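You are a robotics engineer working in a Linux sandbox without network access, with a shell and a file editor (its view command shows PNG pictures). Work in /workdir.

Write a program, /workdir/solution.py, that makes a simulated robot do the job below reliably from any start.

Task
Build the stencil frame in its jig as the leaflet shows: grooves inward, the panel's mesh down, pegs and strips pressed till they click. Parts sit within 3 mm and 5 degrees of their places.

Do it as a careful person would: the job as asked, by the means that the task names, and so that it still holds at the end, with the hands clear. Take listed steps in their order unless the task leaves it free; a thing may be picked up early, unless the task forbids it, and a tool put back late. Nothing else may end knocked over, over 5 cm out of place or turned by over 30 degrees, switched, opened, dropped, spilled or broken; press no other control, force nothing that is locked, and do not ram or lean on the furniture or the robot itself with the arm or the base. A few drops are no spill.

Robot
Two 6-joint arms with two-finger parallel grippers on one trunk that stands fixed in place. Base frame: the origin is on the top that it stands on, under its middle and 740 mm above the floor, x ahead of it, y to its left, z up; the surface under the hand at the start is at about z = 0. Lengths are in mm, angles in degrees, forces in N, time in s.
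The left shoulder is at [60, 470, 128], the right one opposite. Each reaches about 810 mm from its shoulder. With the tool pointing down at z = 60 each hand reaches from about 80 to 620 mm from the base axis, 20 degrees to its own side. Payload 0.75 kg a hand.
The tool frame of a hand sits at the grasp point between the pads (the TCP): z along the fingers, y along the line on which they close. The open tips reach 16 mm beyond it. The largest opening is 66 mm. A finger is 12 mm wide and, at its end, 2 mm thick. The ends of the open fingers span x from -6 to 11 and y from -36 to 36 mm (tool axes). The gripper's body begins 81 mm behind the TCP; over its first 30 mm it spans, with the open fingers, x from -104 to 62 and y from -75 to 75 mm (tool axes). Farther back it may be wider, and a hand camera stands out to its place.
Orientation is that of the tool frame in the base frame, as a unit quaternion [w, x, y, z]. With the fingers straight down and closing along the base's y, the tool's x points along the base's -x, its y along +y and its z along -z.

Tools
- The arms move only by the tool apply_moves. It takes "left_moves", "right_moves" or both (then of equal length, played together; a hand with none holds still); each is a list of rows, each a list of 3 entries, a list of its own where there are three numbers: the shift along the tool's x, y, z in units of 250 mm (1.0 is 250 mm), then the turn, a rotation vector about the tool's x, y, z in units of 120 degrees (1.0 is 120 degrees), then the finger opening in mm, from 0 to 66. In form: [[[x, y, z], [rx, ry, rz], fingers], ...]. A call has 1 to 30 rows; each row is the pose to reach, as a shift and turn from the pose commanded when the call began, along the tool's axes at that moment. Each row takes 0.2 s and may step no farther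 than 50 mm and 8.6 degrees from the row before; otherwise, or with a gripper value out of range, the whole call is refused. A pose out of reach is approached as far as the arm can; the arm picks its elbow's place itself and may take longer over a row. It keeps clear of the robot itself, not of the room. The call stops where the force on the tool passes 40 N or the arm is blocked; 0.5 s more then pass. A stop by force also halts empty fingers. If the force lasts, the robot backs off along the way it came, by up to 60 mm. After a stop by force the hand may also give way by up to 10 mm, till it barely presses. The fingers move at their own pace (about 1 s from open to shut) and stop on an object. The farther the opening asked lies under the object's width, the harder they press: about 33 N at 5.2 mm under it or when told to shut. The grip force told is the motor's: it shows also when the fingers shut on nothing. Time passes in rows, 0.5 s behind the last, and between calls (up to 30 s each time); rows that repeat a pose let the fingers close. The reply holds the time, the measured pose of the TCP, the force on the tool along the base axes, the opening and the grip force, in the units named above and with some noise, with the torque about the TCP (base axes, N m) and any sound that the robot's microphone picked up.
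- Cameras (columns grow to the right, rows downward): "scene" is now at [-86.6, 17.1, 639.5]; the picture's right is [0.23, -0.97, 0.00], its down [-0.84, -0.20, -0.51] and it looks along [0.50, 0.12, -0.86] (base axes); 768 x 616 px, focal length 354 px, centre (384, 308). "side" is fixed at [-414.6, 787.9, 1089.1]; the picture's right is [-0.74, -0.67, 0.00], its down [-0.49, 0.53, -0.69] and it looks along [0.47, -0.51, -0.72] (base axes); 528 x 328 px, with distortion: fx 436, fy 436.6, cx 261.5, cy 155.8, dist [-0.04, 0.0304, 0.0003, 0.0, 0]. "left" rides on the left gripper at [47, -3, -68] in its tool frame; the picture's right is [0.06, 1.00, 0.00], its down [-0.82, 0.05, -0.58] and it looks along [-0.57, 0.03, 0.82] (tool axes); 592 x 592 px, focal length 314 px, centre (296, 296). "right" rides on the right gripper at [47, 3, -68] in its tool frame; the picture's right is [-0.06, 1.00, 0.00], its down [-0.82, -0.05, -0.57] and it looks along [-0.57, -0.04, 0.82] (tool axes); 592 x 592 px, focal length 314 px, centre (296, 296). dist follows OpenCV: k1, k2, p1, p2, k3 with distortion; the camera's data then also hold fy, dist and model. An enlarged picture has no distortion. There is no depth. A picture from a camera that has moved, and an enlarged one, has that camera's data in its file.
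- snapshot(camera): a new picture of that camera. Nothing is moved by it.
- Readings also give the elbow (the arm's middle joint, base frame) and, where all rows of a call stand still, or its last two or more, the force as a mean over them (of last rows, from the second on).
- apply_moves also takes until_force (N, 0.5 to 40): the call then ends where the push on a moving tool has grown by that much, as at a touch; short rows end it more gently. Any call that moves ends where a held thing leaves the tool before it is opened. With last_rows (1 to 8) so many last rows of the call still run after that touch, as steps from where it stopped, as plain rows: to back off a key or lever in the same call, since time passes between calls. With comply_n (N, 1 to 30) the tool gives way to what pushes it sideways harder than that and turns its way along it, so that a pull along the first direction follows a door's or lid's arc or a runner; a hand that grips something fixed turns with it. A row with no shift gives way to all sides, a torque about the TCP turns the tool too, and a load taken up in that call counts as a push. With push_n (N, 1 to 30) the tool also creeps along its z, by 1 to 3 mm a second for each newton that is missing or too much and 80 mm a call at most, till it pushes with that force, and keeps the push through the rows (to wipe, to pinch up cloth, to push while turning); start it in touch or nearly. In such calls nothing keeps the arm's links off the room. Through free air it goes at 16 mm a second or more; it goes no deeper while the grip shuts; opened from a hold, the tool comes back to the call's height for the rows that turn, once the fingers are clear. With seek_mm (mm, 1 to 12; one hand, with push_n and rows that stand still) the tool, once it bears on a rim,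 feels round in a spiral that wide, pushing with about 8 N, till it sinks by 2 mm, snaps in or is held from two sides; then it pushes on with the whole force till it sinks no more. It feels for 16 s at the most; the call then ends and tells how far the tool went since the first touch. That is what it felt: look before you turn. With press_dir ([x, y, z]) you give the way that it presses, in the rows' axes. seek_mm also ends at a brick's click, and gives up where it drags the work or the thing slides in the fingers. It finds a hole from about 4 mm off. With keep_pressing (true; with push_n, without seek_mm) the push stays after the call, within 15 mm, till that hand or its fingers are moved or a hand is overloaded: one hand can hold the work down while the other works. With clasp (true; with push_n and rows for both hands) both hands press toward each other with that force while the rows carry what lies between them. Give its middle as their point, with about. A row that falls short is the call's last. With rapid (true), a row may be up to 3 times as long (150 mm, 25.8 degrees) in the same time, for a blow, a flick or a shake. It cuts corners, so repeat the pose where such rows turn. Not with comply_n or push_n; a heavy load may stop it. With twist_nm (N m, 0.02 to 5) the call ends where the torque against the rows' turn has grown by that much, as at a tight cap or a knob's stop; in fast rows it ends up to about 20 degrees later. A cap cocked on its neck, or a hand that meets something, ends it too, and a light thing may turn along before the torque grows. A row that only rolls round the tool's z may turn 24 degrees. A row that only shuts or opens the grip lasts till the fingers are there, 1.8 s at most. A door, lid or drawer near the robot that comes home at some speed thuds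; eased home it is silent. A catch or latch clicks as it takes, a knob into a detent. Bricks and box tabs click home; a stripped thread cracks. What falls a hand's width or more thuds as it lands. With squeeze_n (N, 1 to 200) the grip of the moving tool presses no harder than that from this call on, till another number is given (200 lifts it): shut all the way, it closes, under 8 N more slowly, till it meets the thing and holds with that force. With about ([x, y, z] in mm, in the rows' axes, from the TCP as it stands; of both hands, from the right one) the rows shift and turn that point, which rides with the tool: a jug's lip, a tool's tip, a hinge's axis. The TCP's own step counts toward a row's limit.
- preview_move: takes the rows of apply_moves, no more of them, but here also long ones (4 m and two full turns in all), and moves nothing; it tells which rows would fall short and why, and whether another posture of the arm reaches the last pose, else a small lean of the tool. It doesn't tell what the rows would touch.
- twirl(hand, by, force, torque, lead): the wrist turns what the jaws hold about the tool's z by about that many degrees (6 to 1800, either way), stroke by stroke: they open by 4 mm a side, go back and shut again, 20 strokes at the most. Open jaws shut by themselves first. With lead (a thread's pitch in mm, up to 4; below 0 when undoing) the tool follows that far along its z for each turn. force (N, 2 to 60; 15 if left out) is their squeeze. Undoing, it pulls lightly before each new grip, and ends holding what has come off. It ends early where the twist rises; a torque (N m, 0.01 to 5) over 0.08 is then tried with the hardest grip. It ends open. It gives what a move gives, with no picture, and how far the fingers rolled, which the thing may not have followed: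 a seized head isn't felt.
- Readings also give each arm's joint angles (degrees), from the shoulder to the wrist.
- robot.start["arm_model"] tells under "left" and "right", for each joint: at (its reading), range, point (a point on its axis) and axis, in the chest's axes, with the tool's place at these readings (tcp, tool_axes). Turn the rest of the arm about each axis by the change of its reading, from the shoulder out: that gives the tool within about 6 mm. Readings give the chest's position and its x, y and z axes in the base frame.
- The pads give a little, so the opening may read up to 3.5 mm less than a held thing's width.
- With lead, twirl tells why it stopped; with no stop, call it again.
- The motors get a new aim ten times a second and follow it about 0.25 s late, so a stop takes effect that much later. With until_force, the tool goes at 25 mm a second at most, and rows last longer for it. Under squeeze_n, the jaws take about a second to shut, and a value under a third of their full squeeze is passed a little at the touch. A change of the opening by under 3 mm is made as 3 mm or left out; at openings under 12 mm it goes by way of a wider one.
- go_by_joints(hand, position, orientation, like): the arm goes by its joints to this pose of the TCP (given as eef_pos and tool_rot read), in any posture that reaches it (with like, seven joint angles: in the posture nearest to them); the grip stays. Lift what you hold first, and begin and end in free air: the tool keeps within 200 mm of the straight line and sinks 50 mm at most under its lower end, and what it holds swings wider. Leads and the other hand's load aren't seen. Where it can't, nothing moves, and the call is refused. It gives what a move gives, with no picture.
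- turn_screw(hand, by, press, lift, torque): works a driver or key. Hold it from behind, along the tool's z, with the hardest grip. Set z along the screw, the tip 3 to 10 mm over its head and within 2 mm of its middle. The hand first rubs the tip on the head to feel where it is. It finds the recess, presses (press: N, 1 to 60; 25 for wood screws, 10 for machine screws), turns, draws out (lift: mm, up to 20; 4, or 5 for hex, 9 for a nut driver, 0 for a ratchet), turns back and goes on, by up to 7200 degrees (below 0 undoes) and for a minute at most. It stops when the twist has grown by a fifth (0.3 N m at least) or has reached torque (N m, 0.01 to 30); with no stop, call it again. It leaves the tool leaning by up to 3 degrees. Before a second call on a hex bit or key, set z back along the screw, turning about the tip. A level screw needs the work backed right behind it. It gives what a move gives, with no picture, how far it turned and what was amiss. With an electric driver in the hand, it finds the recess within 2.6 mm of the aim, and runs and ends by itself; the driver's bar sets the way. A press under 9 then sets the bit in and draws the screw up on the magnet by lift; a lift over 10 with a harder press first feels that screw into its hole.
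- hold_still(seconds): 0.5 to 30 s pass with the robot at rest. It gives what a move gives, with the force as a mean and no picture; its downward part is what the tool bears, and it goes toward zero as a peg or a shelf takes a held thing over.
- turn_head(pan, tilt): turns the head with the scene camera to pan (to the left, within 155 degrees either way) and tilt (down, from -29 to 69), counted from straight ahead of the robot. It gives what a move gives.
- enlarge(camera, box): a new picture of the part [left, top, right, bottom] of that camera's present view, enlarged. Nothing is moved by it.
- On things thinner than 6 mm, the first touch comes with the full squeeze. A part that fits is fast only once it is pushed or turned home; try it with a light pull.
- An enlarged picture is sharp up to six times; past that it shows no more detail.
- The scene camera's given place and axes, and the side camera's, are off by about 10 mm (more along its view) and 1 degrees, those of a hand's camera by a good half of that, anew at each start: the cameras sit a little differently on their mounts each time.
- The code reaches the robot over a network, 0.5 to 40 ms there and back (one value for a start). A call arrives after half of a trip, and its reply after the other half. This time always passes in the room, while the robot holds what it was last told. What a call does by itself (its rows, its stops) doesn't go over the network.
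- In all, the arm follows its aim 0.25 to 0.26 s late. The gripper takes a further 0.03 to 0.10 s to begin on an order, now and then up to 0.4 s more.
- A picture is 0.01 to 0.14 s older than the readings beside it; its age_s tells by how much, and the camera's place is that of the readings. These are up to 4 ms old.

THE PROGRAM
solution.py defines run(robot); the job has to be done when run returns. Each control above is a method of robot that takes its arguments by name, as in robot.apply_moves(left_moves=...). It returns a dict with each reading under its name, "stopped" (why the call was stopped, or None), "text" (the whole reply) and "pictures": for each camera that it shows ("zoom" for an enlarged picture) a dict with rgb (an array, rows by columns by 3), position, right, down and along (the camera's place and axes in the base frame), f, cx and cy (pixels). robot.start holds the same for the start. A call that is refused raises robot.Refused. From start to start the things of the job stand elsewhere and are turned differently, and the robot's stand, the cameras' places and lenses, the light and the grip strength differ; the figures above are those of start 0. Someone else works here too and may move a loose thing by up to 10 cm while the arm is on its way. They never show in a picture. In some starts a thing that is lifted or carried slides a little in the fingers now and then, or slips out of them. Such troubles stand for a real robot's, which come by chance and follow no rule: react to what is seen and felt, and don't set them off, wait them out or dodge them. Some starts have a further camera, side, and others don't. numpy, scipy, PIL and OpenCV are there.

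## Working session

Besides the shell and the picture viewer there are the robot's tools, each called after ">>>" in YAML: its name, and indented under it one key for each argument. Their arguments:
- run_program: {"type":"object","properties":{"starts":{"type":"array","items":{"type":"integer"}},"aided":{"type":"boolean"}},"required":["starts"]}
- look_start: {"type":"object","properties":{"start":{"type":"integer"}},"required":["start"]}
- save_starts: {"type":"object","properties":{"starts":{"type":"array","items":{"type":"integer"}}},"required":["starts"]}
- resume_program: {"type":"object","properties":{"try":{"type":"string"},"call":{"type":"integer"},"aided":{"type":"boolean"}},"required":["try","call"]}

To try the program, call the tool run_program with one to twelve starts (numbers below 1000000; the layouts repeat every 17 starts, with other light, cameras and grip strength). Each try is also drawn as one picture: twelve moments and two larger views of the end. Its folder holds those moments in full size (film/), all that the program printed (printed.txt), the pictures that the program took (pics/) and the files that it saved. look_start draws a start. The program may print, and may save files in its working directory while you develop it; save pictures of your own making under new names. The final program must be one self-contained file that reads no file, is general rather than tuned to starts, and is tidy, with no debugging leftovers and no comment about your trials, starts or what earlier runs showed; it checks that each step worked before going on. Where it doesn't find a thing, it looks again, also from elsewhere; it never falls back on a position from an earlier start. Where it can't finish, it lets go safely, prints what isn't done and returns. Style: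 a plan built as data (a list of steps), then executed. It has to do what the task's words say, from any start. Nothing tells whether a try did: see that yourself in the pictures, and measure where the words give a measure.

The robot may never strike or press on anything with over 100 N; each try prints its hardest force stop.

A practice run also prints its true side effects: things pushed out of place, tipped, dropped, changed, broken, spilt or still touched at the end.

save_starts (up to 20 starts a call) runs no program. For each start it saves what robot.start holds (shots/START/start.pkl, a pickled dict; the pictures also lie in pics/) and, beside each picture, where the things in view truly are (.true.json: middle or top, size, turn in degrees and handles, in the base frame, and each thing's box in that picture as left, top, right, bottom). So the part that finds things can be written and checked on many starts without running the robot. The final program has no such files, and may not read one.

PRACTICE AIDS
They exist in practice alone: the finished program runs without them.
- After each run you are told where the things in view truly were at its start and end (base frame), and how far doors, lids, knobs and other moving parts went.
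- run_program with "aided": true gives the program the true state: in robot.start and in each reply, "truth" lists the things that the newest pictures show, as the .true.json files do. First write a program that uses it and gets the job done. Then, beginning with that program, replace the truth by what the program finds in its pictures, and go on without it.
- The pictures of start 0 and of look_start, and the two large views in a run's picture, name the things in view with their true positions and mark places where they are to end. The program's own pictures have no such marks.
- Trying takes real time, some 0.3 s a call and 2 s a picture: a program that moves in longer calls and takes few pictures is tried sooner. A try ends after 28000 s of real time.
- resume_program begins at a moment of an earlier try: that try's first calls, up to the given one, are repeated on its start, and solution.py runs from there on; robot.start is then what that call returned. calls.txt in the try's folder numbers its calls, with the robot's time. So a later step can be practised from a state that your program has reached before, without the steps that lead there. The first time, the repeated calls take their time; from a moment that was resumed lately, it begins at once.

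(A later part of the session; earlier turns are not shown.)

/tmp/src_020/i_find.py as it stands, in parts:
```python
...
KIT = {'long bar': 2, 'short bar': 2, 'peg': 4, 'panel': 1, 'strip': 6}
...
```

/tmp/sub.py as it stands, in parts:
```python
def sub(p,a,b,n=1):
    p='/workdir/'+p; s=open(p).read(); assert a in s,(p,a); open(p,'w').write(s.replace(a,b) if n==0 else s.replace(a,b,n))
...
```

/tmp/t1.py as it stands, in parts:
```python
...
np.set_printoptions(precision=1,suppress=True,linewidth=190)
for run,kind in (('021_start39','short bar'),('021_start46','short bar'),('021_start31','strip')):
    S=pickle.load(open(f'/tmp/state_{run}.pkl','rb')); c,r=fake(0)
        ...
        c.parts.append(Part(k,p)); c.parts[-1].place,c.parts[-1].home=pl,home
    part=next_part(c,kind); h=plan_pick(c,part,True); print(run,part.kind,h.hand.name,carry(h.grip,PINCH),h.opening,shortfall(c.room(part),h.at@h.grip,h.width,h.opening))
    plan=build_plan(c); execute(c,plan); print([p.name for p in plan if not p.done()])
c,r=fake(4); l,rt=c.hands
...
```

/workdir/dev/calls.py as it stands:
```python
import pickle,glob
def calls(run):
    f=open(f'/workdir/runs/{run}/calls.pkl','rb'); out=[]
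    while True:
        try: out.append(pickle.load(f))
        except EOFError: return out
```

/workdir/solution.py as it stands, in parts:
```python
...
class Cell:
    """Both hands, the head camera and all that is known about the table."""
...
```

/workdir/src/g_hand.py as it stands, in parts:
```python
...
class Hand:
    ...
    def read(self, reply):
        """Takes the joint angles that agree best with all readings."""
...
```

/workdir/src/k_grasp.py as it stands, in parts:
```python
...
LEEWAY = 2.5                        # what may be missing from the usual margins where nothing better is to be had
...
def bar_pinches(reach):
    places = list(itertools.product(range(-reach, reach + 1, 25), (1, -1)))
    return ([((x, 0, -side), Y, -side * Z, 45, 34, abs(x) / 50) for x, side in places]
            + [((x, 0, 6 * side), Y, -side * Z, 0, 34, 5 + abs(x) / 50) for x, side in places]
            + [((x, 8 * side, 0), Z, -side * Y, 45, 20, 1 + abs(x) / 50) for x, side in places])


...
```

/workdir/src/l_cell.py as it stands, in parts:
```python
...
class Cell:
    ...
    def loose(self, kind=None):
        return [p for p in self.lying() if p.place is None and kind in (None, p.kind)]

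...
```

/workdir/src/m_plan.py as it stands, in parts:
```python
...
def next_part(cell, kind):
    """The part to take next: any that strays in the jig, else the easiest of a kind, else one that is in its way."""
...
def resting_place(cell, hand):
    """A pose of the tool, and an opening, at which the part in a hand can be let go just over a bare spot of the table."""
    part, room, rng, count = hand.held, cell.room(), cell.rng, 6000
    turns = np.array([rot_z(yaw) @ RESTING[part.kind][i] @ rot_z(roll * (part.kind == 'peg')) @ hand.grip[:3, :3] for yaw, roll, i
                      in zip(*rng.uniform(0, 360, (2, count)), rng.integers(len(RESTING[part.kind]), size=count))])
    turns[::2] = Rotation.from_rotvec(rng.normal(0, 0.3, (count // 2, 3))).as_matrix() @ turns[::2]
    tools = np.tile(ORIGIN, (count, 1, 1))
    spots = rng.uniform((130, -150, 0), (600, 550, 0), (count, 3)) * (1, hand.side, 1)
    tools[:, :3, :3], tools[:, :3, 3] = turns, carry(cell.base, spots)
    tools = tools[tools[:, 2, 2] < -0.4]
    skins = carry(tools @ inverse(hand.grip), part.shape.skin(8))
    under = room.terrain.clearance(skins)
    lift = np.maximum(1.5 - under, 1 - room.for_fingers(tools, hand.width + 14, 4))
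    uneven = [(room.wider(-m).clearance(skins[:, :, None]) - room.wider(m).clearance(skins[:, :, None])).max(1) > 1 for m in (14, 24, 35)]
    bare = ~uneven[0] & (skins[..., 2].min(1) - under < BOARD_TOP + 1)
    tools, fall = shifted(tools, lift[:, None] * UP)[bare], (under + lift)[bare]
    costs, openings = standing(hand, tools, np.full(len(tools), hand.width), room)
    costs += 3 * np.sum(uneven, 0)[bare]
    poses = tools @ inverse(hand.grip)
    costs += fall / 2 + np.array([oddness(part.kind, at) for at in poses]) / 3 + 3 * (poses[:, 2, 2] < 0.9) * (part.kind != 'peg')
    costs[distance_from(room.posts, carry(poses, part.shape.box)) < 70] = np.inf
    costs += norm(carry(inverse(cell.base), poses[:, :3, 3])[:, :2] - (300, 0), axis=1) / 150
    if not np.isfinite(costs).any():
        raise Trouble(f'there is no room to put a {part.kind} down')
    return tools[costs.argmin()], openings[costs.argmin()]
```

```bash
cd /workdir && ls -la /tmp/state_* | cut -c20-140; grep -c "LEEWAY" src/*.py | grep -v ":0"; cat dev/rdry.py
```

```text
agent 3696 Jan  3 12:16 /tmp/state_<function run at 0x7f1623494b80>.pkl
agent 3685 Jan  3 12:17 /tmp/state_<function run at 0x7f4d9fda8040>.pkl
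agent 3527 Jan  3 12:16 /tmp/state_<function run at 0x7f58c2377ec0>.pkl
src/k_grasp.py:2
src/m_plan.py:1
src/o_skill.py:2
"""Dry runs on random layouts: rdry.py SEEDS... ; parts in all resting attitudes, anywhere on the table."""
import sys; sys.argv.append('-f'); sys.path.insert(0,'/workdir/dev')
from dry import *
import dry
def scatter(c,rng):
    parts=[]; c.parts=parts
    for kind,n in sorted(KIT.items(),key=lambda k:k[0]!='panel'):
        for _ in range(n):
            for tries in range(20000):
                rot=rot_z(rng.uniform(0,360))@RESTING[kind][rng.integers(len(RESTING[kind]))]
                if kind=='panel' and rot[2,2]<.9: continue
                side={'long bar':1,'panel':1}.get(kind,-1)*(1 if rng.random()<.85 else -1)
                b=np.array([rng.uniform(130,560),side*rng.uniform(60,520)+c.y0*.7,0])
                at=pose(rot,carry(c.base,b)); room=c.room(); sk=carry(at,SHAPES[kind].skin(5)); under=room.terrain.clearance(sk)
                if room.wider(4).clearance(sk)<under-1 or sk[:,2].min()-under>BOARD_TOP+1: continue
                at=shifted(at,-under*UP); sk=carry(at,SHAPES[kind].skin(5))
                h=[room.terrain.height[int(x+900),int(y+560)] for x,y,z in sk[::7]]
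                if np.ptp(h)>1 and kind in SMALL: continue
                if np.mean(np.array(h)>max(h)-1)<.7: continue
                if distance_from(room.posts,sk[None])[0]<12 or distance_from([(PEDESTALS,c.base)],sk[None])[0]<5: continue
                if min(norm(b[:2]-(60,y)) for y in (470,-470))<190: continue
                if any(Part(kind,at).overlaps(p) for p in parts): continue
                parts.append(Part(kind,at)); break
_route=G['route']
def route(hand,goal,room,bodies,detours,least):
    r=_route(hand,goal,room,bodies,detours,least)
    if r is None:
        ends=np.array([hand.q,goal]); print('NOWAY',hand.name,hand.held and hand.held.kind,ends.round().tolist(),room.for_travel(hand,ends,bodies).T.round(1).tolist(),hand.arm.tool(ends)[:,:3,3].round().tolist(),hand.arm.tool(ends)[:,:3,2].round(2).tolist())
        spares=np.minimum(room.for_travel(hand,ends,bodies)-3,8).T[...,None]; out=[]
        for postures,height,pace in ways_to(hand,goal,room,detours,least):
            checked=rows_through(hand.arm,postures,.4); tools,wanted=hand.arm.tool(checked),np.outer(height,np.ones(len(checked)))
            for end,spare in zip(hand.arm.tool(ends),spares):
                aside,away=moved(end,tools),norm(tools[:,:3,3]-end[:3,3],axis=1)
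                wanted=np.min([wanted,spare+2*aside,np.maximum(spare,0)+away/6],0); wanted[0,(aside<5)&(tools[:,2,3]>end[2,3]-1)]=-np.inf
            have=room.for_travel(hand,checked,bodies); k,i=np.unravel_index(np.argmin(have-wanted),have.shape); o=max(hand.opening,hand.asked)
            out.append((round((have-wanted).min(),1),'over' if k==0 else 'beside',int(i),len(checked),round(have[k,i],1),tools[i,:3,3].round().tolist(),room.for_arm(hand.arm,checked[i:i+1],o)[k].round(),apart(tools[i:i+1],o,bodies).T.round().tolist()))
        for o in sorted(out,key=lambda o:-o[0])[:3]: print('   ',*o)
    return r
G['route']=route
for seed in [int(a) for a in sys.argv[1:] if a[0]!='-']:
    rng=np.random.default_rng(seed); s=int(rng.integers(17)); c,r=fake(s); c.y0=Y0[s]; scatter(c,rng); t0=time.time()
    plan=build_plan(c); execute(c,plan); und=[p.name for p in plan if not p.done()]
    print(und[:1],'seed',seed,'calls',r.n,'rows',r.rows,'cpu',round(time.time()-t0),flush=True)
    if und:
        im=cv2.applyColorMap((c.room().terrain.height.T[::-1]*4).clip(0,255).astype(np.uint8),cv2.COLORMAP_JET); cv2.imwrite(f'/tmp/lay{seed}.png',im)
    if und: print([(p.kind,carry(inverse(c.base),p.pose[:3,3]).round().tolist(),p.pose[2,:3].round(1).tolist()) for p in c.loose() if p.kind in und[0]])
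```

```bash
cd /workdir && i=0; for f in /tmp/state_\<*; do i=$((i+1)); mv "$f" /tmp/state_$i.pkl; done; python3 - <<'E'
s=open('/tmp/t1.py').read()
s=s.replace("for run,kind in (('021_start39','short bar'),('021_start46','short bar'),('021_start31','strip')):","for run in (1,2,3):")
s=s.replace("    part=next_part(c,kind);","    kind=next(k for k in KIT if c.loose(k)); part=next_part(c,kind);")
open('/tmp/t1.py','w').write(s)
E
export OMP_NUM_THREADS=1; python3 /tmp/t1.py 2>&1 | cut -c1-200 | tail -20
```

```text
            ~~~~~~~~~~^^^^^^^^^^^^^^^^^^^^^^^^^^^^^^^^^^^^^^^^^^^^^^^^^
  File "/workdir/src/n_watch.py", line 88, in watch_held
    look = Look(cell, part, [hand] + [helper] * bool(helper), zoom)
  File "/workdir/src/n_watch.py", line 31, in __init__
    self.views = [hand.picture(zoom if i else 1) for i, hand in enumerate(hands)]
                  ~~~~~~~~~~~~^^^^^^^^^^^^^^^^^^
  File "/workdir/src/g_hand.py", line 63, in picture
    box = np.outer((1 - 1 / zoom, 1 + 1 / zoom), self.picture_size / 2).astype(int)
                                                 ^^^^^^^^^^^^^^^^^
AttributeError: 'Hand' object has no attribute 'picture_size'

[]
2 short bar left [0. 0. 6.] 48.0 0.0
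[]
3 short bar right [50.  0.  6.] 48.0 0.0
[]
38 [[203.8]
 [ 78.2]] [452.1 908.7  72.7]
021_start38 [ -45.    44.8   54.6   -9.9   69.9 -131.9] [ 77.   42.3  31.2 -38.8  78.9 129.2] [[198.6  -1.6]] [[16.6 -9.6]] 163.8324372144644
021_start43 [ -41.    36.9   57.3   11.4   96.8 -129.1] [  80.    48.7   39.6  -67.9   49.3 -156.6] [[147.7  11.8]] [[67.5  0.4]] 154.8360347476538
```

View /tmp/lay3.png

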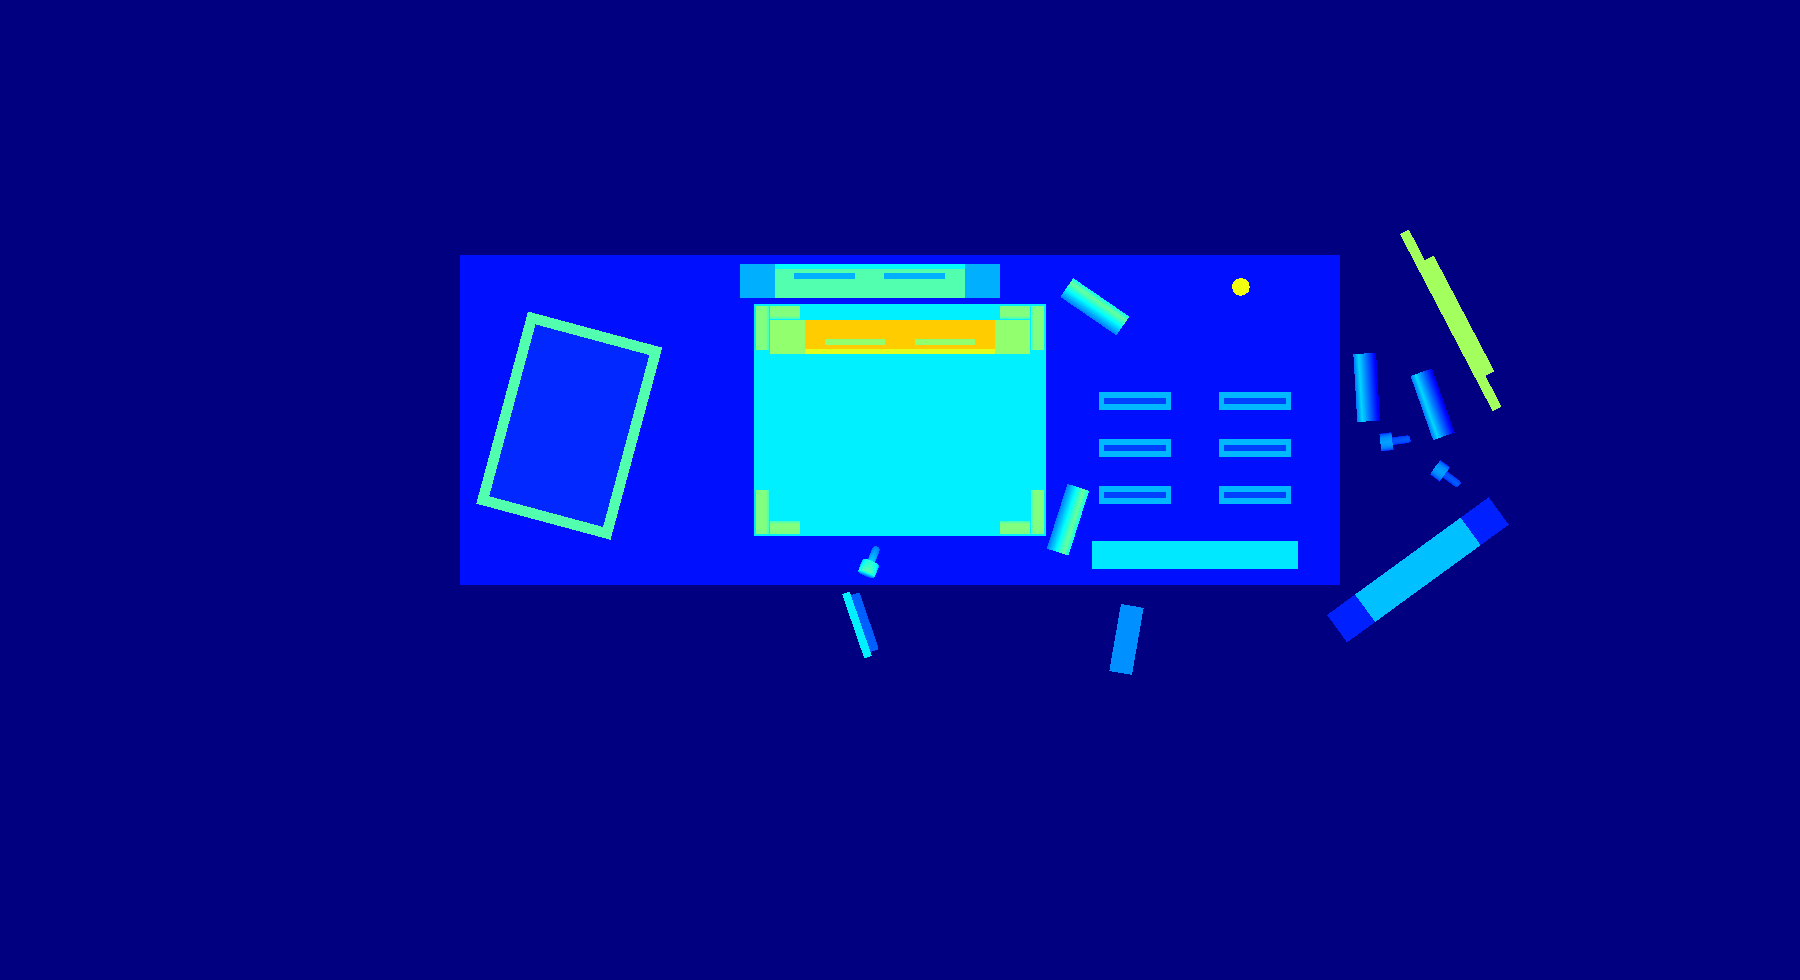

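```bash
cd /workdir && cat > /tmp/e3.py <<'E'
import sys; sys.path.insert(0,'/workdir/dev')
from sub import sub,between
sub('src/k_grasp.py',"""            + [((x, 0, 6 * side), Y, -side * Z, 0, 34, 5 + abs(x) / 50) for x, side in places]
""","""            + [((x, 0, 6 * side), Y, -side * Z, 0, 34, 5 + abs(x) / 25) for x, side in places]
            + [((x, -1.25 - 1.25 * side, 11 * side), Y, -side * Z, 0, 31.5 - 2.5 * side, 9 + abs(x) / 25) for x, side in places]
""")
sub('src/m_plan.py',"cell.rng, 6000","cell.rng, 12000")
E
python3 /tmp/e3.py; export OMP_NUM_THREADS=1; (python3 dev/dry.py -f -d 5 13 4 > /tmp/d1.txt 2>&1 ) &  timeout 500 python3 dev/rdry.py 3 17 18 19 20 21 > /tmp/d2.txt 2>&1; wait; cat /tmp/d1.txt /tmp/d2.txt | grep -v ": test\|test [0-9]" | cut -c1-200 | head -30; python3 dev/build.py exp/log.py; python3 -c "import ast;ast.parse(open('solution.py').read())"; rm -rf /tmp/src_022; cp -r src /tmp/src_022
```

```text
[] 5 calls 558 rows 4680 pics 149 cpu 36
[] 13 calls 570 rows 4791 pics 153 cpu 37
[] 4 calls 557 rows 4739 pics 153 cpu 39
[] seed 3 calls 410 rows 3466 cpu 18
[] seed 17 calls 407 rows 3425 cpu 18
[] seed 18 calls 414 rows 3620 cpu 17
[] seed 19 calls 456 rows 4039 cpu 19
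[] seed 20 calls 444 rows 3993 cpu 19
[] seed 21 calls 462 rows 4128 cpu 24
2646 lines
```

>>> run_program:
  starts: [47,48,49,50,51,53,54,55,56,57,58,63]

```text
start 47: the program ran to its end; ended at 1276 s after 749 calls; force stops 0; side effects: none; picture: runs/022_start47/film.png
truly, at the start (base frame, mm): long frame bar middle [235.0, 480.0, 19.0], turned -90.0 degrees; short frame bar middle [448.0, -115.0, 19.0], turned -90.0 degrees; long frame bar middle [299.0, 480.0, 19.0], turned -90.0 degrees; short frame bar middle [510.0, -115.0, 19.0], turned -90.0 degrees; stencil panel middle [539.0, 493.0, 19.0], turned 168.0 degrees; corner peg middle [150.0, -11.0, 9.0], turned 45.0 degrees; corner peg middle [188.0, -97.0, 9.0], turned -176.0 degrees; corner peg middle [394.0, -282.0, 8.0], turned -125.0 degrees; corner peg middle [570.0, -133.0, 15.0], turned -20.0 degrees; locking strip middle [295.0, -55.0, 21.0], turned -90.0 degrees; locking strip middle [138.0, -156.0, 9.0], turned 44.0 degrees; locking strip middle [194.0, -174.0, 8.0], turned 96.0 degrees; locking strip middle [157.0, -250.0, 9.0], turned -177.0 degrees; locking strip middle [321.0, -286.0, 8.0], turned 151.0 degrees; locking strip middle [389.0, -175.0, 21.0], turned -90.0 degrees; frame jig middle [370.0, 180.0, 21.0], turned -90.0 degrees
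truly, at the end (base frame, mm): long frame bar middle [286.0, 179.0, 33.0], turned -90.0 degrees; short frame bar middle [369.0, 67.0, 33.0], turned 1.0 degrees; long frame bar middle [451.0, 181.0, 33.0], turned 90.0 degrees; short frame bar middle [368.0, 294.0, 33.0], turned -179.0 degrees; stencil panel middle [369.0, 180.0, 33.0], turned 90.0 degrees; corner peg middle [286.0, 66.0, 41.0], turned 63.0 degrees; corner peg middle [286.0, 292.0, 41.0], turned 92.0 degrees; corner peg middle [452.0, 68.0, 40.0], turned -172.0 degrees; corner peg middle [451.0, 294.0, 41.0], turned 19.0 degrees; locking strip middle [447.0, 136.0, 44.0], turned -90.0 degrees; locking strip middle [291.0, 134.0, 44.0], turned -90.0 degrees; locking strip middle [369.0, 289.0, 44.0], turned -180.0 degrees; locking strip middle [369.0, 72.0, 44.0], turned -180.0 degrees; locking strip middle [291.0, 224.0, 44.0], turned 90.0 degrees; locking strip middle [446.0, 226.0, 44.0], turned -89.0 degrees
seat long bar 2: a long bar is no longer where it was
The frame is built.

start 48: the program ran to its end; ended at 1414 s after 837 calls; force stops 0; side effects: none; picture: runs/022_start48/film.png
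truly, at the start (base frame, mm): long frame bar middle [117.0, 273.0, 10.0], turned 73.0 degrees; short frame bar middle [455.0, -294.0, 19.0], turned -93.0 degrees; long frame bar middle [299.0, 280.0, 19.0], turned -90.0 degrees; short frame bar middle [577.0, -346.0, 15.0], turned 52.0 degrees; stencil panel middle [460.0, 367.0, 19.0], turned 111.0 degrees; corner peg middle [169.0, -246.0, 9.0], turned -115.0 degrees; corner peg middle [388.0, -463.0, 12.0], turned -179.0 degrees; corner peg middle [192.0, -437.0, 15.0], turned -33.0 degrees; corner peg middle [277.0, -431.0, 18.0], turned 119.0 degrees; locking strip middle [264.0, -231.0, 18.0], turned -83.0 degrees; locking strip middle [142.0, -337.0, 9.0], turned 71.0 degrees; locking strip middle [288.0, -323.0, 17.0], turned -148.0 degrees; locking strip middle [255.0, -491.0, 9.0], turned 109.0 degrees; locking strip middle [389.0, -255.0, 21.0], turned -90.0 degrees; locking strip middle [389.0, -375.0, 21.0], turned -90.0 degrees
truly, at the end (base frame, mm): long frame bar middle [451.0, -20.0, 33.0], turned 90.0 degrees; short frame bar middle [369.0, -133.0, 33.0], turned 0.0 degrees; long frame bar middle [286.0, -19.0, 33.0], turned -90.0 degrees; short frame bar middle [369.0, 94.0, 33.0], turned 180.0 degrees; stencil panel middle [369.0, -19.0, 33.0], turned -90.0 degrees; corner peg middle [451.0, 93.0, 41.0], turned -131.0 degrees; corner peg middle [286.0, -132.0, 40.0], turned 129.0 degrees; corner peg middle [451.0, -133.0, 40.0], turned 78.0 degrees; corner peg middle [286.0, 94.0, 40.0], turned 92.0 degrees; locking strip middle [369.0, 89.0, 44.0], turned 179.0 degrees; locking strip middle [291.0, 26.0, 44.0], turned -90.0 degrees; locking strip middle [446.0, 25.0, 44.0], turned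 -91.0 degrees; locking strip middle [446.0, -65.0, 44.0], turned 90.0 degrees; locking strip middle [369.0, -128.0, 44.0], turned 0.0 degrees; locking strip middle [291.0, -64.0, 44.0], turned 90.0 degrees
  r = _umath_linalg.det(a, signature=signature)
seat long bar 2: SVD did not converge
seat long bar 2: something is in the way of the fingers
The frame is built.

start 49: the program ran to its end; ended at 1262 s after 756 calls; force stops 0; side effects: none; picture: runs/022_start49/film.png
truly, at the start (base frame, mm): long frame bar middle [174.0, 241.0, 16.0], turned -71.0 degrees; short frame bar middle [448.0, -415.0, 19.0], turned -90.0 degrees; long frame bar middle [299.0, 180.0, 19.0], turned -90.0 degrees; short frame bar middle [510.0, -415.0, 19.0], turned -90.0 degrees; stencil panel middle [487.0, 229.0, 19.0], turned 47.0 degrees; corner peg middle [142.0, -291.0, 9.0], turned 134.0 degrees; corner peg middle [551.0, -399.0, 9.0], turned 4.0 degrees; corner peg middle [374.0, -415.0, 18.0], turned -86.0 degrees; corner peg middle [267.0, -523.0, 18.0], turned -178.0 degrees; locking strip middle [295.0, -355.0, 21.0], turned -90.0 degrees; locking strip middle [373.0, -558.0, 18.0], turned -155.0 degrees; locking strip middle [576.0, -459.0, 9.0], turned -2.0 degrees; locking strip middle [249.0, -595.0, 8.0], turned -78.0 degrees; locking strip middle [376.0, -320.0, 20.0], turned 62.0 degrees; locking strip middle [369.0, -475.0, 17.0], turned 87.0 degrees; frame parts board middle [370.0, -120.0, 12.0], turned -90.0 degrees
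truly, at the end (base frame, mm): long frame bar middle [451.0, -119.0, 33.0], turned 90.0 degrees; short frame bar middle [368.0, -6.0, 33.0], turned -180.0 degrees; long frame bar middle [286.0, -120.0, 33.0], turned -90.0 degrees; short frame bar middle [368.0, -233.0, 33.0], turned 0.0 degrees; stencil panel middle [368.0, -120.0, 33.0], turned -90.0 degrees; corner peg middle [451.0, -232.0, 40.0], turned -120.0 degrees; corner peg middle [286.0, -233.0, 40.0], turned 40.0 degrees; corner peg middle [286.0, -7.0, 40.0], turned 100.0 degrees; corner peg middle [451.0, -6.0, 40.0], turned -18.0 degrees; locking strip middle [446.0, -164.0, 44.0], turned -90.0 degrees; locking strip middle [291.0, -75.0, 44.0], turned -90.0 degrees; locking strip middle [291.0, -165.0, 44.0], turned -90.0 degrees; locking strip middle [368.0, -11.0, 44.0], turned 0.0 degrees; locking strip middle [368.0, -228.0, 44.0], turned 0.0 degrees; locking strip middle [446.0, -74.0, 44.0], turned 90.0 degrees
seat panel 1: the panel has slipped in the fingers
  r = _umath_linalg.det(a, signature=signature)
seat strip 5: SVD did not converge
The frame is built.

start 50: the program ran to its end; ended at 1221 s after 741 calls; force stops 0; side effects: none; picture: runs/022_start50/film.png
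truly, at the start (base frame, mm): long frame bar middle [141.0, 209.0, 16.0], turned -24.0 degrees; short frame bar middle [448.0, -415.0, 19.0], turned -90.0 degrees; long frame bar middle [299.0, 180.0, 19.0], turned -90.0 degrees; short frame bar middle [516.0, -462.0, 19.0], turned -86.0 degrees; stencil panel middle [468.0, 251.0, 19.0], turned 30.0 degrees; corner peg middle [211.0, -296.0, 18.0], turned -13.0 degrees; corner peg middle [368.0, -472.0, 18.0], turned 175.0 degrees; corner peg middle [187.0, -338.0, 9.0], turned -84.0 degrees; corner peg middle [277.0, -454.0, 18.0], turned 175.0 degrees; locking strip middle [295.0, -355.0, 21.0], turned -90.0 degrees; locking strip middle [308.0, -520.0, 17.0], turned -3.0 degrees; locking strip middle [307.0, -591.0, 8.0], turned 36.0 degrees; locking strip middle [426.0, -558.0, 18.0], turned 152.0 degrees; locking strip middle [357.0, -413.0, 21.0], turned -151.0 degrees; locking strip middle [594.0, -398.0, 9.0], turned 81.0 degrees; frame parts board middle [370.0, -120.0, 12.0], turned -90.0 degrees
truly, at the end (base frame, mm): long frame bar middle [286.0, -121.0, 33.0], turned -90.0 degrees; short frame bar middle [369.0, -234.0, 33.0], turned 0.0 degrees; long frame bar middle [452.0, -121.0, 33.0], turned 90.0 degrees; short frame bar middle [369.0, -8.0, 33.0], turned -180.0 degrees; stencil panel middle [370.0, -122.0, 33.0], turned 90.0 degrees; corner peg middle [452.0, -8.0, 40.0], turned -64.0 degrees; corner peg middle [286.0, -234.0, 40.0], turned -48.0 degrees; corner peg middle [286.0, -8.0, 40.0], turned 24.0 degrees; corner peg middle [453.0, -234.0, 40.0], turned -45.0 degrees; locking strip middle [448.0, -166.0, 44.0], turned -90.0 degrees; locking strip middle [369.0, -229.0, 44.0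], turned 1.0 degrees; locking strip middle [369.0, -13.0, 44.0], turned -180.0 degrees; locking strip middle [291.0, -166.0, 44.0], turned -90.0 degrees; locking strip middle [447.0, -76.0, 44.0], turned 90.0 degrees; locking strip middle [291.0, -76.0, 44.0], turned 89.0 degrees
seat peg 4: a peg cannot be brought to its place
The frame is built.

start 51: the program ran to its end; ended at 1294 s after 750 calls; force stops 0; side effects: none; picture: runs/022_start51/film.png
truly, at the start (base frame, mm): long frame bar middle [233.0, 467.0, 19.0], turned 97.0 degrees; short frame bar middle [448.0, -215.0, 19.0], turned -90.0 degrees; long frame bar middle [299.0, 380.0, 19.0], turned -90.0 degrees; short frame bar middle [510.0, -215.0, 19.0], turned -90.0 degrees; stencil panel middle [501.0, 436.0, 19.0], turned -39.0 degrees; corner peg middle [153.0, -102.0, 9.0], turned 139.0 degrees; corner peg middle [142.0, -178.0, 9.0], turned -147.0 degrees; corner peg middle [243.0, -349.0, 18.0], turned 122.0 degrees; corner peg middle [295.0, -289.0, 25.0], turned -106.0 degrees; locking strip middle [295.0, -155.0, 21.0], turned -90.0 degrees; locking strip middle [348.0, -357.0, 18.0], turned 144.0 degrees; locking strip middle [342.0, -155.0, 21.0], turned -90.0 degrees; locking strip middle [593.0, -218.0, 9.0], turned -170.0 degrees; locking strip middle [166.0, -326.0, 9.0], turned 2.0 degrees; locking strip middle [389.0, -275.0, 21.0], turned -90.0 degrees; frame jig middle [370.0, 80.0, 21.0], turned -90.0 degrees
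truly, at the end (base frame, mm): long frame bar middle [453.0, 80.0, 33.0], turned 90.0 degrees; short frame bar middle [370.0, 193.0, 33.0], turned 180.0 degrees; long frame bar middle [288.0, 80.0, 33.0], turned -90.0 degrees; short frame bar middle [370.0, -34.0, 33.0], turned 0.0 degrees; stencil panel middle [371.0, 79.0, 33.0], turned 90.0 degrees; corner peg middle [453.0, 193.0, 40.0], turned 91.0 degrees; corner peg middle [288.0, 193.0, 41.0], turned 103.0 degrees; corner peg middle [287.0, -33.0, 40.0], turned -146.0 degrees; corner peg middle [453.0, -33.0, 41.0], turned -174.0 degrees; locking strip middle [293.0, 125.0, 44.0], turned 89.0 degrees; locking strip middle [448.0, 35.0, 44.0], turned 89.0 degrees; locking strip middle [370.0, -29.0, 44.0], turned 180.0 degrees; locking strip middle [448.0, 125.0, 44.0], turned -90.0 degrees; locking strip middle [370.0, 188.0, 44.0], turned 0.0 degrees; locking strip middle [292.0, 35.0, 44.0], turned -90.0 degrees
seat peg 2: the peg has slipped in the fingers
seat panel 1: the panel has slipped in the fingers
The frame is built.

start 53: the program ran to its end; ended at 1259 s after 710 calls; force stops 0; side effects: none; picture: runs/022_start53/film.png
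truly, at the start (base frame, mm): long frame bar middle [235.0, 380.0, 19.0], turned -90.0 degrees; short frame bar middle [448.0, -215.0, 19.0], turned -90.0 degrees; long frame bar middle [299.0, 380.0, 19.0], turned -90.0 degrees; short frame bar middle [598.0, -252.0, 10.0], turned -123.0 degrees; stencil panel middle [440.0, 380.0, 19.0], turned -90.0 degrees; corner peg middle [210.0, -134.0, 18.0], turned -85.0 degrees; corner peg middle [205.0, -340.0, 18.0], turned 59.0 degrees; corner peg middle [393.0, -101.0, 18.0], turned -49.0 degrees; corner peg middle [262.0, -234.0, 18.0], turned -77.0 degrees; locking strip middle [159.0, -167.0, 9.0], turned -62.0 degrees; locking strip middle [293.0, -391.0, 9.0], turned 7.0 degrees; locking strip middle [342.0, -155.0, 21.0], turned -90.0 degrees; locking strip middle [366.0, -228.0, 17.0], turned 7.0 degrees; locking strip middle [170.0, -252.0, 9.0], turned 130.0 degrees; locking strip middle [432.0, -396.0, 9.0], turned 12.0 degrees; frame jig middle [370.0, 80.0, 21.0], turned -90.0 degrees
truly, at the end (base frame, mm): long frame bar middle [451.0, 81.0, 33.0], turned 90.0 degrees; short frame bar middle [369.0, -32.0, 33.0], turned 0.0 degrees; long frame bar middle [286.0, 81.0, 33.0], turned -90.0 degrees; short frame bar middle [368.0, 194.0, 33.0], turned 180.0 degrees; stencil panel middle [368.0, 80.0, 33.0], turned -90.0 degrees; corner peg middle [286.0, -32.0, 41.0], turned -143.0 degrees; corner peg middle [451.0, -32.0, 40.0], turned -99.0 degrees; corner peg middle [451.0, 194.0, 40.0], turned 96.0 degrees; corner peg middle [286.0, 194.0, 40.0], turned 100.0 degrees; locking strip middle [369.0, -27.0, 44.0], turned -180.0 degrees; locking strip middle [368.0, 189.0, 44.0], turned 0.0 degrees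; locking strip middle [291.0, 126.0, 44.0], turned 90.0 degrees; locking strip middle [446.0, 36.0, 44.0], turned 90.0 degrees; locking strip middle [291.0, 36.0, 44.0], turned -90.0 degrees; locking strip middle [446.0, 126.0, 44.0], turned -90.0 degrees
The frame is built.

start 54: the program ran to its end; ended at 1144 s after 645 calls; force stops 0; side effects: none; picture: runs/022_start54/film.png
truly, at the start (base frame, mm): long frame bar middle [135.0, 291.0, 16.0], turned -160.0 degrees; short frame bar middle [448.0, -265.0, 19.0], turned -90.0 degrees; long frame bar middle [299.0, 330.0, 19.0], turned -90.0 degrees; short frame bar middle [510.0, -265.0, 19.0], turned -90.0 degrees; stencil panel middle [476.0, 333.0, 19.0], turned -3.0 degrees; corner peg middle [202.0, -110.0, 12.0], turned -167.0 degrees; corner peg middle [469.0, -398.0, 18.0], turned 150.0 degrees; corner peg middle [271.0, -450.0, 9.0], turned -92.0 degrees; corner peg middle [237.0, -427.0, 15.0], turned -13.0 degrees; locking strip middle [295.0, -205.0, 21.0], turned -90.0 degrees; locking strip middle [341.0, -442.0, 8.0], turned 133.0 degrees; locking strip middle [158.0, -235.0, 9.0], turned 25.0 degrees; locking strip middle [342.0, -325.0, 21.0], turned -90.0 degrees; locking strip middle [576.0, -248.0, 9.0], turned 91.0 degrees; locking strip middle [158.0, -358.0, 9.0], turned 9.0 degrees; frame parts board middle [370.0, 30.0, 12.0], turned -90.0 degrees
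truly, at the end (base frame, mm): long frame bar middle [453.0, 31.0, 33.0], turned 90.0 degrees; short frame bar middle [369.0, 144.0, 33.0], turned -179.0 degrees; long frame bar middle [287.0, 29.0, 33.0], turned -90.0 degrees; short frame bar middle [371.0, -83.0, 33.0], turned 1.0 degrees; stencil panel middle [370.0, 30.0, 33.0], turned 90.0 degrees; corner peg middle [454.0, -82.0, 41.0], turned 56.0 degrees; corner peg middle [453.0, 144.0, 40.0], turned 80.0 degrees; corner peg middle [287.0, -84.0, 40.0], turned -151.0 degrees; corner peg middle [287.0, 142.0, 41.0], turned 71.0 degrees; locking strip middle [371.0, -78.0, 44.0], turned 1.0 degrees; locking strip middle [369.0, 139.0, 44.0], turned -179.0 degrees; locking strip middle [292.0, 74.0, 44.0], turned 90.0 degrees; locking strip middle [292.0, -16.0, 44.0], turned 90.0 degrees; locking strip middle [449.0, -14.0, 44.0], turned 91.0 degrees; locking strip middle [448.0, 76.0, 44.0], turned -90.0 degrees
The frame is built.

start 55: the program ran to its end; ended at 1151 s after 630 calls; force stops 0; side effects: none; picture: runs/022_start55/film.png
truly, at the start (base frame, mm): long frame bar middle [230.0, 356.0, 19.0], turned -91.0 degrees; short frame bar middle [448.0, -265.0, 19.0], turned -90.0 degrees; long frame bar middle [299.0, 330.0, 19.0], turned -90.0 degrees; short frame bar middle [585.0, -229.0, 15.0], turned 12.0 degrees; stencil panel middle [495.0, 328.0, 19.0], turned 178.0 degrees; corner peg middle [159.0, -152.0, 9.0], turned -86.0 degrees; corner peg middle [236.0, -427.0, 9.0], turned -11.0 degrees; corner peg middle [195.0, -228.0, 15.0], turned 71.0 degrees; corner peg middle [164.0, -325.0, 15.0], turned -129.0 degrees; locking strip middle [295.0,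 -205.0, 21.0], turned -90.0 degrees; locking strip middle [313.0, -385.0, 17.0], turned -95.0 degrees; locking strip middle [523.0, -355.0, 18.0], turned -28.0 degrees; locking strip middle [182.0, -398.0, 9.0], turned 124.0 degrees; locking strip middle [389.0, -205.0, 21.0], turned -90.0 degrees; locking strip middle [313.0, -297.0, 21.0], turned -56.0 degrees
truly, at the end (base frame, mm): long frame bar middle [451.0, 30.0, 33.0], turned 90.0 degrees; short frame bar middle [369.0, -83.0, 33.0], turned 0.0 degrees; long frame bar middle [286.0, 30.0, 33.0], turned -90.0 degrees; short frame bar middle [368.0, 143.0, 33.0], turned 180.0 degrees; stencil panel middle [368.0, 30.0, 33.0], turned -90.0 degrees; corner peg middle [451.0, 143.0, 40.0], turned 92.0 degrees; corner peg middle [451.0, -83.0, 40.0], turned -67.0 degrees; corner peg middle [286.0, 143.0, 40.0], turned -72.0 degrees; corner peg middle [286.0, -83.0, 41.0], turned 175.0 degrees; locking strip middle [291.0, -15.0, 44.0], turned 90.0 degrees; locking strip middle [446.0, 75.0, 44.0], turned -90.0 degrees; locking strip middle [291.0, 75.0, 44.0], turned 90.0 degrees; locking strip middle [368.0, 138.0, 44.0], turned -1.0 degrees; locking strip middle [369.0, -78.0, 44.0], turned -1.0 degrees; locking strip middle [446.0, -15.0, 44.0], turned 90.0 degrees
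The frame is built.

start 56: the program ran to its end; ended at 1036 s after 598 calls; force stops 0; side effects: none; picture: runs/022_start56/film.png
truly, at the start (base frame, mm): long frame bar middle [213.0, 467.0, 19.0], turned -88.0 degrees; short frame bar middle [448.0, -115.0, 19.0], turned -90.0 degrees; long frame bar middle [299.0, 480.0, 19.0], turned -90.0 degrees; short frame bar middle [561.0, -187.0, 10.0], turned -90.0 degrees; stencil panel middle [492.0, 511.0, 19.0], turned 161.0 degrees; corner peg middle [164.0, 14.0, 9.0], turned 167.0 degrees; corner peg middle [382.0, -235.0, 18.0], turned -40.0 degrees; corner peg middle [395.0, -115.0, 18.0], turned 83.0 degrees; corner peg middle [160.0, -237.0, 8.0], turned 64.0 degrees; locking strip middle [295.0, -55.0, 21.0], turned -90.0 degrees; locking strip middle [168.0, -102.0, 9.0], turned -31.0 degrees; locking strip middle [342.0, -55.0, 21.0], turned -90.0 degrees; locking strip middle [342.0, -175.0, 21.0], turned -90.0 degrees; locking strip middle [389.0, -55.0, 21.0], turned -90.0 degrees; locking strip middle [281.0, -249.0, 18.0], turned -133.0 degrees; frame jig middle [370.0, 180.0, 21.0], turned -90.0 degrees
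truly, at the end (base frame, mm): long frame bar middle [287.0, 179.0, 33.0], turned -90.0 degrees; short frame bar middle [370.0, 66.0, 33.0], turned 0.0 degrees; long frame bar middle [452.0, 180.0, 33.0], turned 90.0 degrees; short frame bar middle [369.0, 293.0, 33.0], turned -180.0 degrees; stencil panel middle [370.0, 180.0, 33.0], turned 90.0 degrees; corner peg middle [451.0, 293.0, 40.0], turned 104.0 degrees; corner peg middle [287.0, 66.0, 40.0], turned -139.0 degrees; corner peg middle [286.0, 292.0, 40.0], turned 81.0 degrees; corner peg middle [453.0, 67.0, 41.0], turned -81.0 degrees; locking strip middle [291.0, 224.0, 44.0], turned -89.0 degrees; locking strip middle [447.0, 135.0, 44.0], turned -90.0 degrees; locking strip middle [447.0, 225.0, 44.0], turned -89.0 degrees; locking strip middle [292.0, 134.0, 44.0], turned 91.0 degrees; locking strip middle [369.0, 288.0, 44.0], turned 0.0 degrees; locking strip middle [370.0, 71.0, 44.0], turned 0.0 degrees
The frame is built.

start 57: the program ran to its end; ended at 1255 s after 743 calls; force stops 0; side effects: none; picture: runs/022_start57/film.png
truly, at the start (base frame, mm): long frame bar middle [102.0, 177.0, 10.0], turned -99.0 degrees; short frame bar middle [448.0, -415.0, 19.0], turned -90.0 degrees; long frame bar middle [299.0, 245.0, 19.0], turned 102.0 degrees; short frame bar middle [581.0, -426.0, 15.0], turned 140.0 degrees; stencil panel middle [503.0, 212.0, 19.0], turned -90.0 degrees; corner peg middle [144.0, -265.0, 8.0], turned -25.0 degrees; corner peg middle [210.0, -424.0, 18.0], turned 169.0 degrees; corner peg middle [326.0, -306.0, 18.0], turned -51.0 degrees; corner peg middle [194.0, -494.0, 15.0], turned -67.0 degrees; locking strip middle [138.0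, -350.0, 9.0], turned -33.0 degrees; locking strip middle [200.0, -588.0, 9.0], turned -1.0 degrees; locking strip middle [275.0, -495.0, 17.0], turned -78.0 degrees; locking strip middle [275.0, -376.0, 17.0], turned -97.0 degrees; locking strip middle [389.0, -355.0, 21.0], turned -90.0 degrees; locking strip middle [327.0, -529.0, 17.0], turned 93.0 degrees; frame parts board middle [370.0, -120.0, 12.0], turned -90.0 degrees
truly, at the end (base frame, mm): long frame bar middle [286.0, -121.0, 33.0], turned -90.0 degrees; short frame bar middle [370.0, -233.0, 33.0], turned 0.0 degrees; long frame bar middle [453.0, -120.0, 33.0], turned 90.0 degrees; short frame bar middle [370.0, -7.0, 33.0], turned -180.0 degrees; stencil panel middle [371.0, -119.0, 33.0], turned -90.0 degrees; corner peg middle [453.0, -233.0, 40.0], turned -84.0 degrees; corner peg middle [453.0, -7.0, 41.0], turned -100.0 degrees; corner peg middle [286.0, -8.0, 40.0], turned -158.0 degrees; corner peg middle [286.0, -234.0, 40.0], turned -79.0 degrees; locking strip middle [370.0, -228.0, 44.0], turned 0.0 degrees; locking strip middle [291.0, -166.0, 44.0], turned -90.0 degrees; locking strip middle [370.0, -12.0, 44.0], turned -180.0 degrees; locking strip middle [448.0, -75.0, 44.0], turned 90.0 degrees; locking strip middle [448.0, -165.0, 44.0], turned -90.0 degrees; locking strip middle [291.0, -76.0, 44.0], turned 90.0 degrees
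seat short bar 2: the short bar has slipped in the fingers
seat peg 4: a peg cannot be brought to its place
The frame is built.

start 58: the program ran to its end; ended at 1387 s after 800 calls; force stops 0; side effects: none; picture: runs/022_start58/film.png
truly, at the start (base frame, mm): long frame bar middle [199.0, 389.0, 18.0], turned -98.0 degrees; short frame bar middle [448.0, -215.0, 19.0], turned -90.0 degrees; long frame bar middle [299.0, 380.0, 19.0], turned -90.0 degrees; short frame bar middle [582.0, -228.0, 15.0], turned 137.0 degrees; stencil panel middle [457.0, 473.0, 19.0], turned -165.0 degrees; corner peg middle [138.0, -144.0, 9.0], turned -116.0 degrees; corner peg middle [406.0, -364.0, 12.0], turned -89.0 degrees; corner peg middle [260.0, -351.0, 18.0], turned -144.0 degrees; corner peg middle [273.0, -293.0, 18.0], turned -40.0 degrees; locking strip middle [295.0, -155.0, 21.0], turned -90.0 degrees; locking strip middle [324.0, -381.0, 14.0], turned 64.0 degrees; locking strip middle [170.0, -260.0, 8.0], turned -142.0 degrees; locking strip middle [342.0, -275.0, 21.0], turned -90.0 degrees; locking strip middle [389.0, -155.0, 21.0], turned -90.0 degrees; locking strip middle [184.0, -386.0, 9.0], turned -37.0 degrees; frame jig middle [370.0, 80.0, 21.0], turned -90.0 degrees
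truly, at the end (base frame, mm): long frame bar middle [451.0, 79.0, 33.0], turned 90.0 degrees; short frame bar middle [369.0, -33.0, 33.0], turned -1.0 degrees; long frame bar middle [286.0, 81.0, 33.0], turned -90.0 degrees; short frame bar middle [369.0, 194.0, 33.0], turned 179.0 degrees; stencil panel middle [369.0, 80.0, 33.0], turned 90.0 degrees; corner peg middle [452.0, -34.0, 40.0], turned -95.0 degrees; corner peg middle [286.0, -32.0, 40.0], turned 129.0 degrees; corner peg middle [451.0, 192.0, 40.0], turned 98.0 degrees; corner peg middle [286.0, 194.0, 40.0], turned 81.0 degrees; locking strip middle [291.0, 126.0, 44.0], turned 90.0 degrees; locking strip middle [291.0, 36.0, 44.0], turned 90.0 degrees; locking strip middle [369.0, 189.0, 44.0], turned -1.0 degrees; locking strip middle [369.0, -28.0, 44.0], turned 180.0 degrees; locking strip middle [446.0, 124.0, 44.0], turned 90.0 degrees; locking strip middle [447.0, 34.0, 44.0], turned -90.0 degrees
seat strip 2: the fingers missed a strip
The frame is built.

start 63: the program ran to its end; ended at 1238 s after 715 calls; force stops 0; side effects: none; picture: runs/022_start63/film.png
truly, at the start (base frame, mm): long frame bar middle [229.0, 452.0, 19.0], turned 100.0 degrees; short frame bar middle [448.0, -215.0, 19.0], turned -90.0 degrees; long frame bar middle [299.0, 380.0, 19.0], turned -90.0 degrees; short frame bar middle [510.0, -215.0, 19.0], turned -90.0 degrees; stencil panel middle [409.0, 460.0, 19.0], turned -89.0 degrees; corner peg middle [184.0, -104.0, 15.0], turned -175.0 degrees; corner peg middle [554.0, -225.0, 9.0], turned 110.0 degrees; corner peg middle [170.0, -348.0, 8.0], turned -9.0 degrees; corner peg middle [346.0, -215.0, 18.0], turned -6.0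 degrees; locking strip middle [295.0, -155.0, 21.0], turned -90.0 degrees; locking strip middle [223.0, -390.0, 8.0], turned -47.0 degrees; locking strip middle [365.0, -118.0, 18.0], turned 91.0 degrees; locking strip middle [165.0, -250.0, 9.0], turned -165.0 degrees; locking strip middle [313.0, -380.0, 8.0], turned 12.0 degrees; locking strip middle [578.0, -172.0, 9.0], turned -177.0 degrees; frame jig middle [370.0, 80.0, 21.0], turned -90.0 degrees
truly, at the end (base frame, mm): long frame bar middle [451.0, 81.0, 33.0], turned 90.0 degrees; short frame bar middle [369.0, 194.0, 33.0], turned -180.0 degrees; long frame bar middle [286.0, 80.0, 33.0], turned -90.0 degrees; short frame bar middle [369.0, -32.0, 33.0], turned 0.0 degrees; stencil panel middle [369.0, 81.0, 33.0], turned 90.0 degrees; corner peg middle [451.0, 194.0, 40.0], turned -170.0 degrees; corner peg middle [286.0, 193.0, 40.0], turned 87.0 degrees; corner peg middle [451.0, -32.0, 40.0], turned -99.0 degrees; corner peg middle [286.0, -33.0, 40.0], turned -153.0 degrees; locking strip middle [291.0, 35.0, 44.0], turned -90.0 degrees; locking strip middle [446.0, 126.0, 44.0], turned -90.0 degrees; locking strip middle [291.0, 125.0, 44.0], turned -90.0 degrees; locking strip middle [369.0, -27.0, 44.0], turned -179.0 degrees; locking strip middle [369.0, 189.0, 44.0], turned 1.0 degrees; locking strip middle [446.0, 36.0, 44.0], turned -90.0 degrees
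seat peg 2: a peg is no longer where it was
The frame is built.
```

```bash
cd /workdir && ls runs/022_start49 && ls runs/022_start49/film | head -20 && tail -5 runs/022_start49/printed.txt | cut -c1-200; for s in 47 48 49 50 51 53 54 55 56 57 58 63; do echo -n "$s: "; grep "slid" runs/022_start$s/out.txt | tail -2 | tr -s ' ' | tr '\n' ' '; echo; done; grep -h "TROUBLE" runs/022_*/out.txt | cut -c1-250
```

```text
calls.pkl
calls.txt
film
film.png
fit001.jpg
fit002.jpg
fit003.jpg
fit004.jpg
fit005.jpg
fit006.jpg
fit007.jpg
fit008.jpg
fit009.jpg
fit010.jpg
fit011.jpg
fit012.jpg
fit013.jpg
fit014.jpg
fit015.jpg
fit016.jpg
fit017.jpg
fit018.jpg
fit019.jpg
fit020.jpg
fit021.jpg
fit022.jpg
fit023.jpg
fit024.jpg
fit025.jpg
fit026.jpg
fit027.jpg
fit028.jpg
fit029.jpg
fit030.jpg
fit031.jpg
fit032.jpg
fit033.jpg
fit034.jpg
fit035.jpg
fit036.jpg
fit037.jpg
fit038.jpg
fit039.jpg
fit040.jpg
fit041.jpg
fit042.jpg
fit043.jpg
fit044.jpg
fit045.jpg
fit046.jpg
fit047.jpg
fit048.jpg
fit049.jpg
fit050.jpg
fit051.jpg
fit052.jpg
fit053.jpg
fit054.jpg
fit055.jpg
fit056.jpg
fit057.jpg
fit058.jpg
fit059.jpg
fit060.jpg
fit061.jpg
fit062.jpg
fit063.jpg
fit064.jpg
fit065.jpg
fit066.jpg
fit067.jpg
fit068.jpg
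fit069.jpg
fit070.jpg
fit071.jpg
fit072.jpg
fit073.jpg
fit074.jpg
fit075.jpg
fit076.jpg
fit077.jpg
fit078.jpg
fit079.jpg
fit080.jpg
fit081.jpg
fit082.jpg
fit083.jpg
fit084.jpg
fit085.jpg
fit086.jpg
fit087.jpg
fit088.jpg
fit089.jpg
fit090.jpg
fit091.jpg
fit092.jpg
fit093.jpg
fit094.jpg
fit095.jpg
fit096.jpg
fit097.jpg
out.txt
pics
printed.txt
solution.py
00_0s.png
01_42s.png
02_85s.png
03_145s.png
04_206s.png
05_285s.png
06_449s.png
07_620s.png
08_806s.png
09_943s.png
10_1103s.png
11_1262s.png
seat panel 1: the panel has slipped in the fingers
numpy/linalg/_linalg.py:2431: RuntimeWarning: invalid value encountered in det
  r = _umath_linalg.det(a, signature=signature)
seat strip 5: SVD did not converge
The frame is built.
47:  slid 1 0.78 [ 0.01 -0.33 0.03]  slid 1 0.89 [ 0.13 -0. 0.01] 
48:  slid 1 0.87 [-0.28 -0.13 -0.01]  slid 1 0.9 [-0.07 -0.01 0. ] 
49:  slid 1 0.85 [-0.1 -0.2 -0.03]  slid 1 0.9 [ 0.05 0.03 -0.02] 
50:  slid 1 0.82 [-0.04 -0.15 0.02]  slid 1 0.87 [-0.01 -0.11 0.01] 
51:  slid 1 0.8 [ 0.02 -0.55 -0. ]  slid 1 0.88 [ 0.16 -0.13 0.01] 
53:  slid 1 0.82 [-0.14 -0.32 0.01]  slid 1 0.89 [ 0.1 -0.02 0.01] 
54:  slid 1 0.84 [-0.03 0.49 -0.03]  slid 1 0.92 [ 0.1 0.02 -0. ] 
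55:  slid 1 0.85 [-0.04 -0.3 0.01]  slid 1 0.89 [ 0.09 -0.07 -0. ] 
56:  slid 1 0.8 [ 0.01 -0.17 -0.02]  slid 1 0.9 [ 0.15 0.15 -0.02] 
57:  slid 1 0.78 [-0.07 -0.18 0.01]  slid 1 0.85 [ 0.02 -0.02 0. ] 
58:  slid 1 0.81 [-0.09 0.02 -0.01]  slid 1 0.9 [ 0.1 -0.01 -0. ] 
63:  slid 1 0.81 [-0.27 -0.12 0.04]  slid 1 0.89 [ 0.07 -0.11 0.01] 
TROUBLE seat long bar 2 a long bar is no longer where it was 89 [('fit_part', 2454), ('pick_up', 2254), ('watch_lying', 2140)]
TROUBLE seat long bar 2 SVD did not converge 105 Traceback (most recent call last):
TROUBLE seat long bar 2 something is in the way of the fingers 133 [('fit_part', 2454), ('pick_up', 2264), ('reach_for', 2204)]
TROUBLE seat panel 1 the panel has slipped in the fingers 437 [('fit_part', 2459), ('bring', 2437), ('seat', 2363), ('travel', 1705), ('follow', 832), ('send', 821)]
TROUBLE seat strip 5 SVD did not converge 647 Traceback (most recent call last):
TROUBLE seat peg 4 a peg cannot be brought to its place 431 [('fit_part', 2459), ('bring', 2439)]
TROUBLE seat peg 2 the peg has slipped in the fingers 291 [('fit_part', 2454), ('pick_up', 2269), ('wring_out', 2237), ('follow', 832), ('send', 821)]
TROUBLE seat panel 1 the panel has slipped in the fingers 492 [('fit_part', 2459), ('bring', 2437), ('seat', 2395), ('slide', 848), ('follow', 832), ('send', 821)]
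TROUBLE seat short bar 2 the short bar has slipped in the fingers 207 [('fit_part', 2459), ('bring', 2437), ('seat', 2363), ('travel', 1705), ('follow', 832), ('send', 821)]
TROUBLE seat peg 4 a peg cannot be brought to its place 413 [('fit_part', 2459), ('bring', 2439)]
TROUBLE seat strip 2 the fingers missed a strip 469 [('fit_part', 2454), ('pick_up', 2266), ('close_on', 2212)]
TROUBLE seat peg 2 a peg is no longer where it was 256 [('fit_part', 2454), ('pick_up', 2254), ('watch_lying', 2140)]
```

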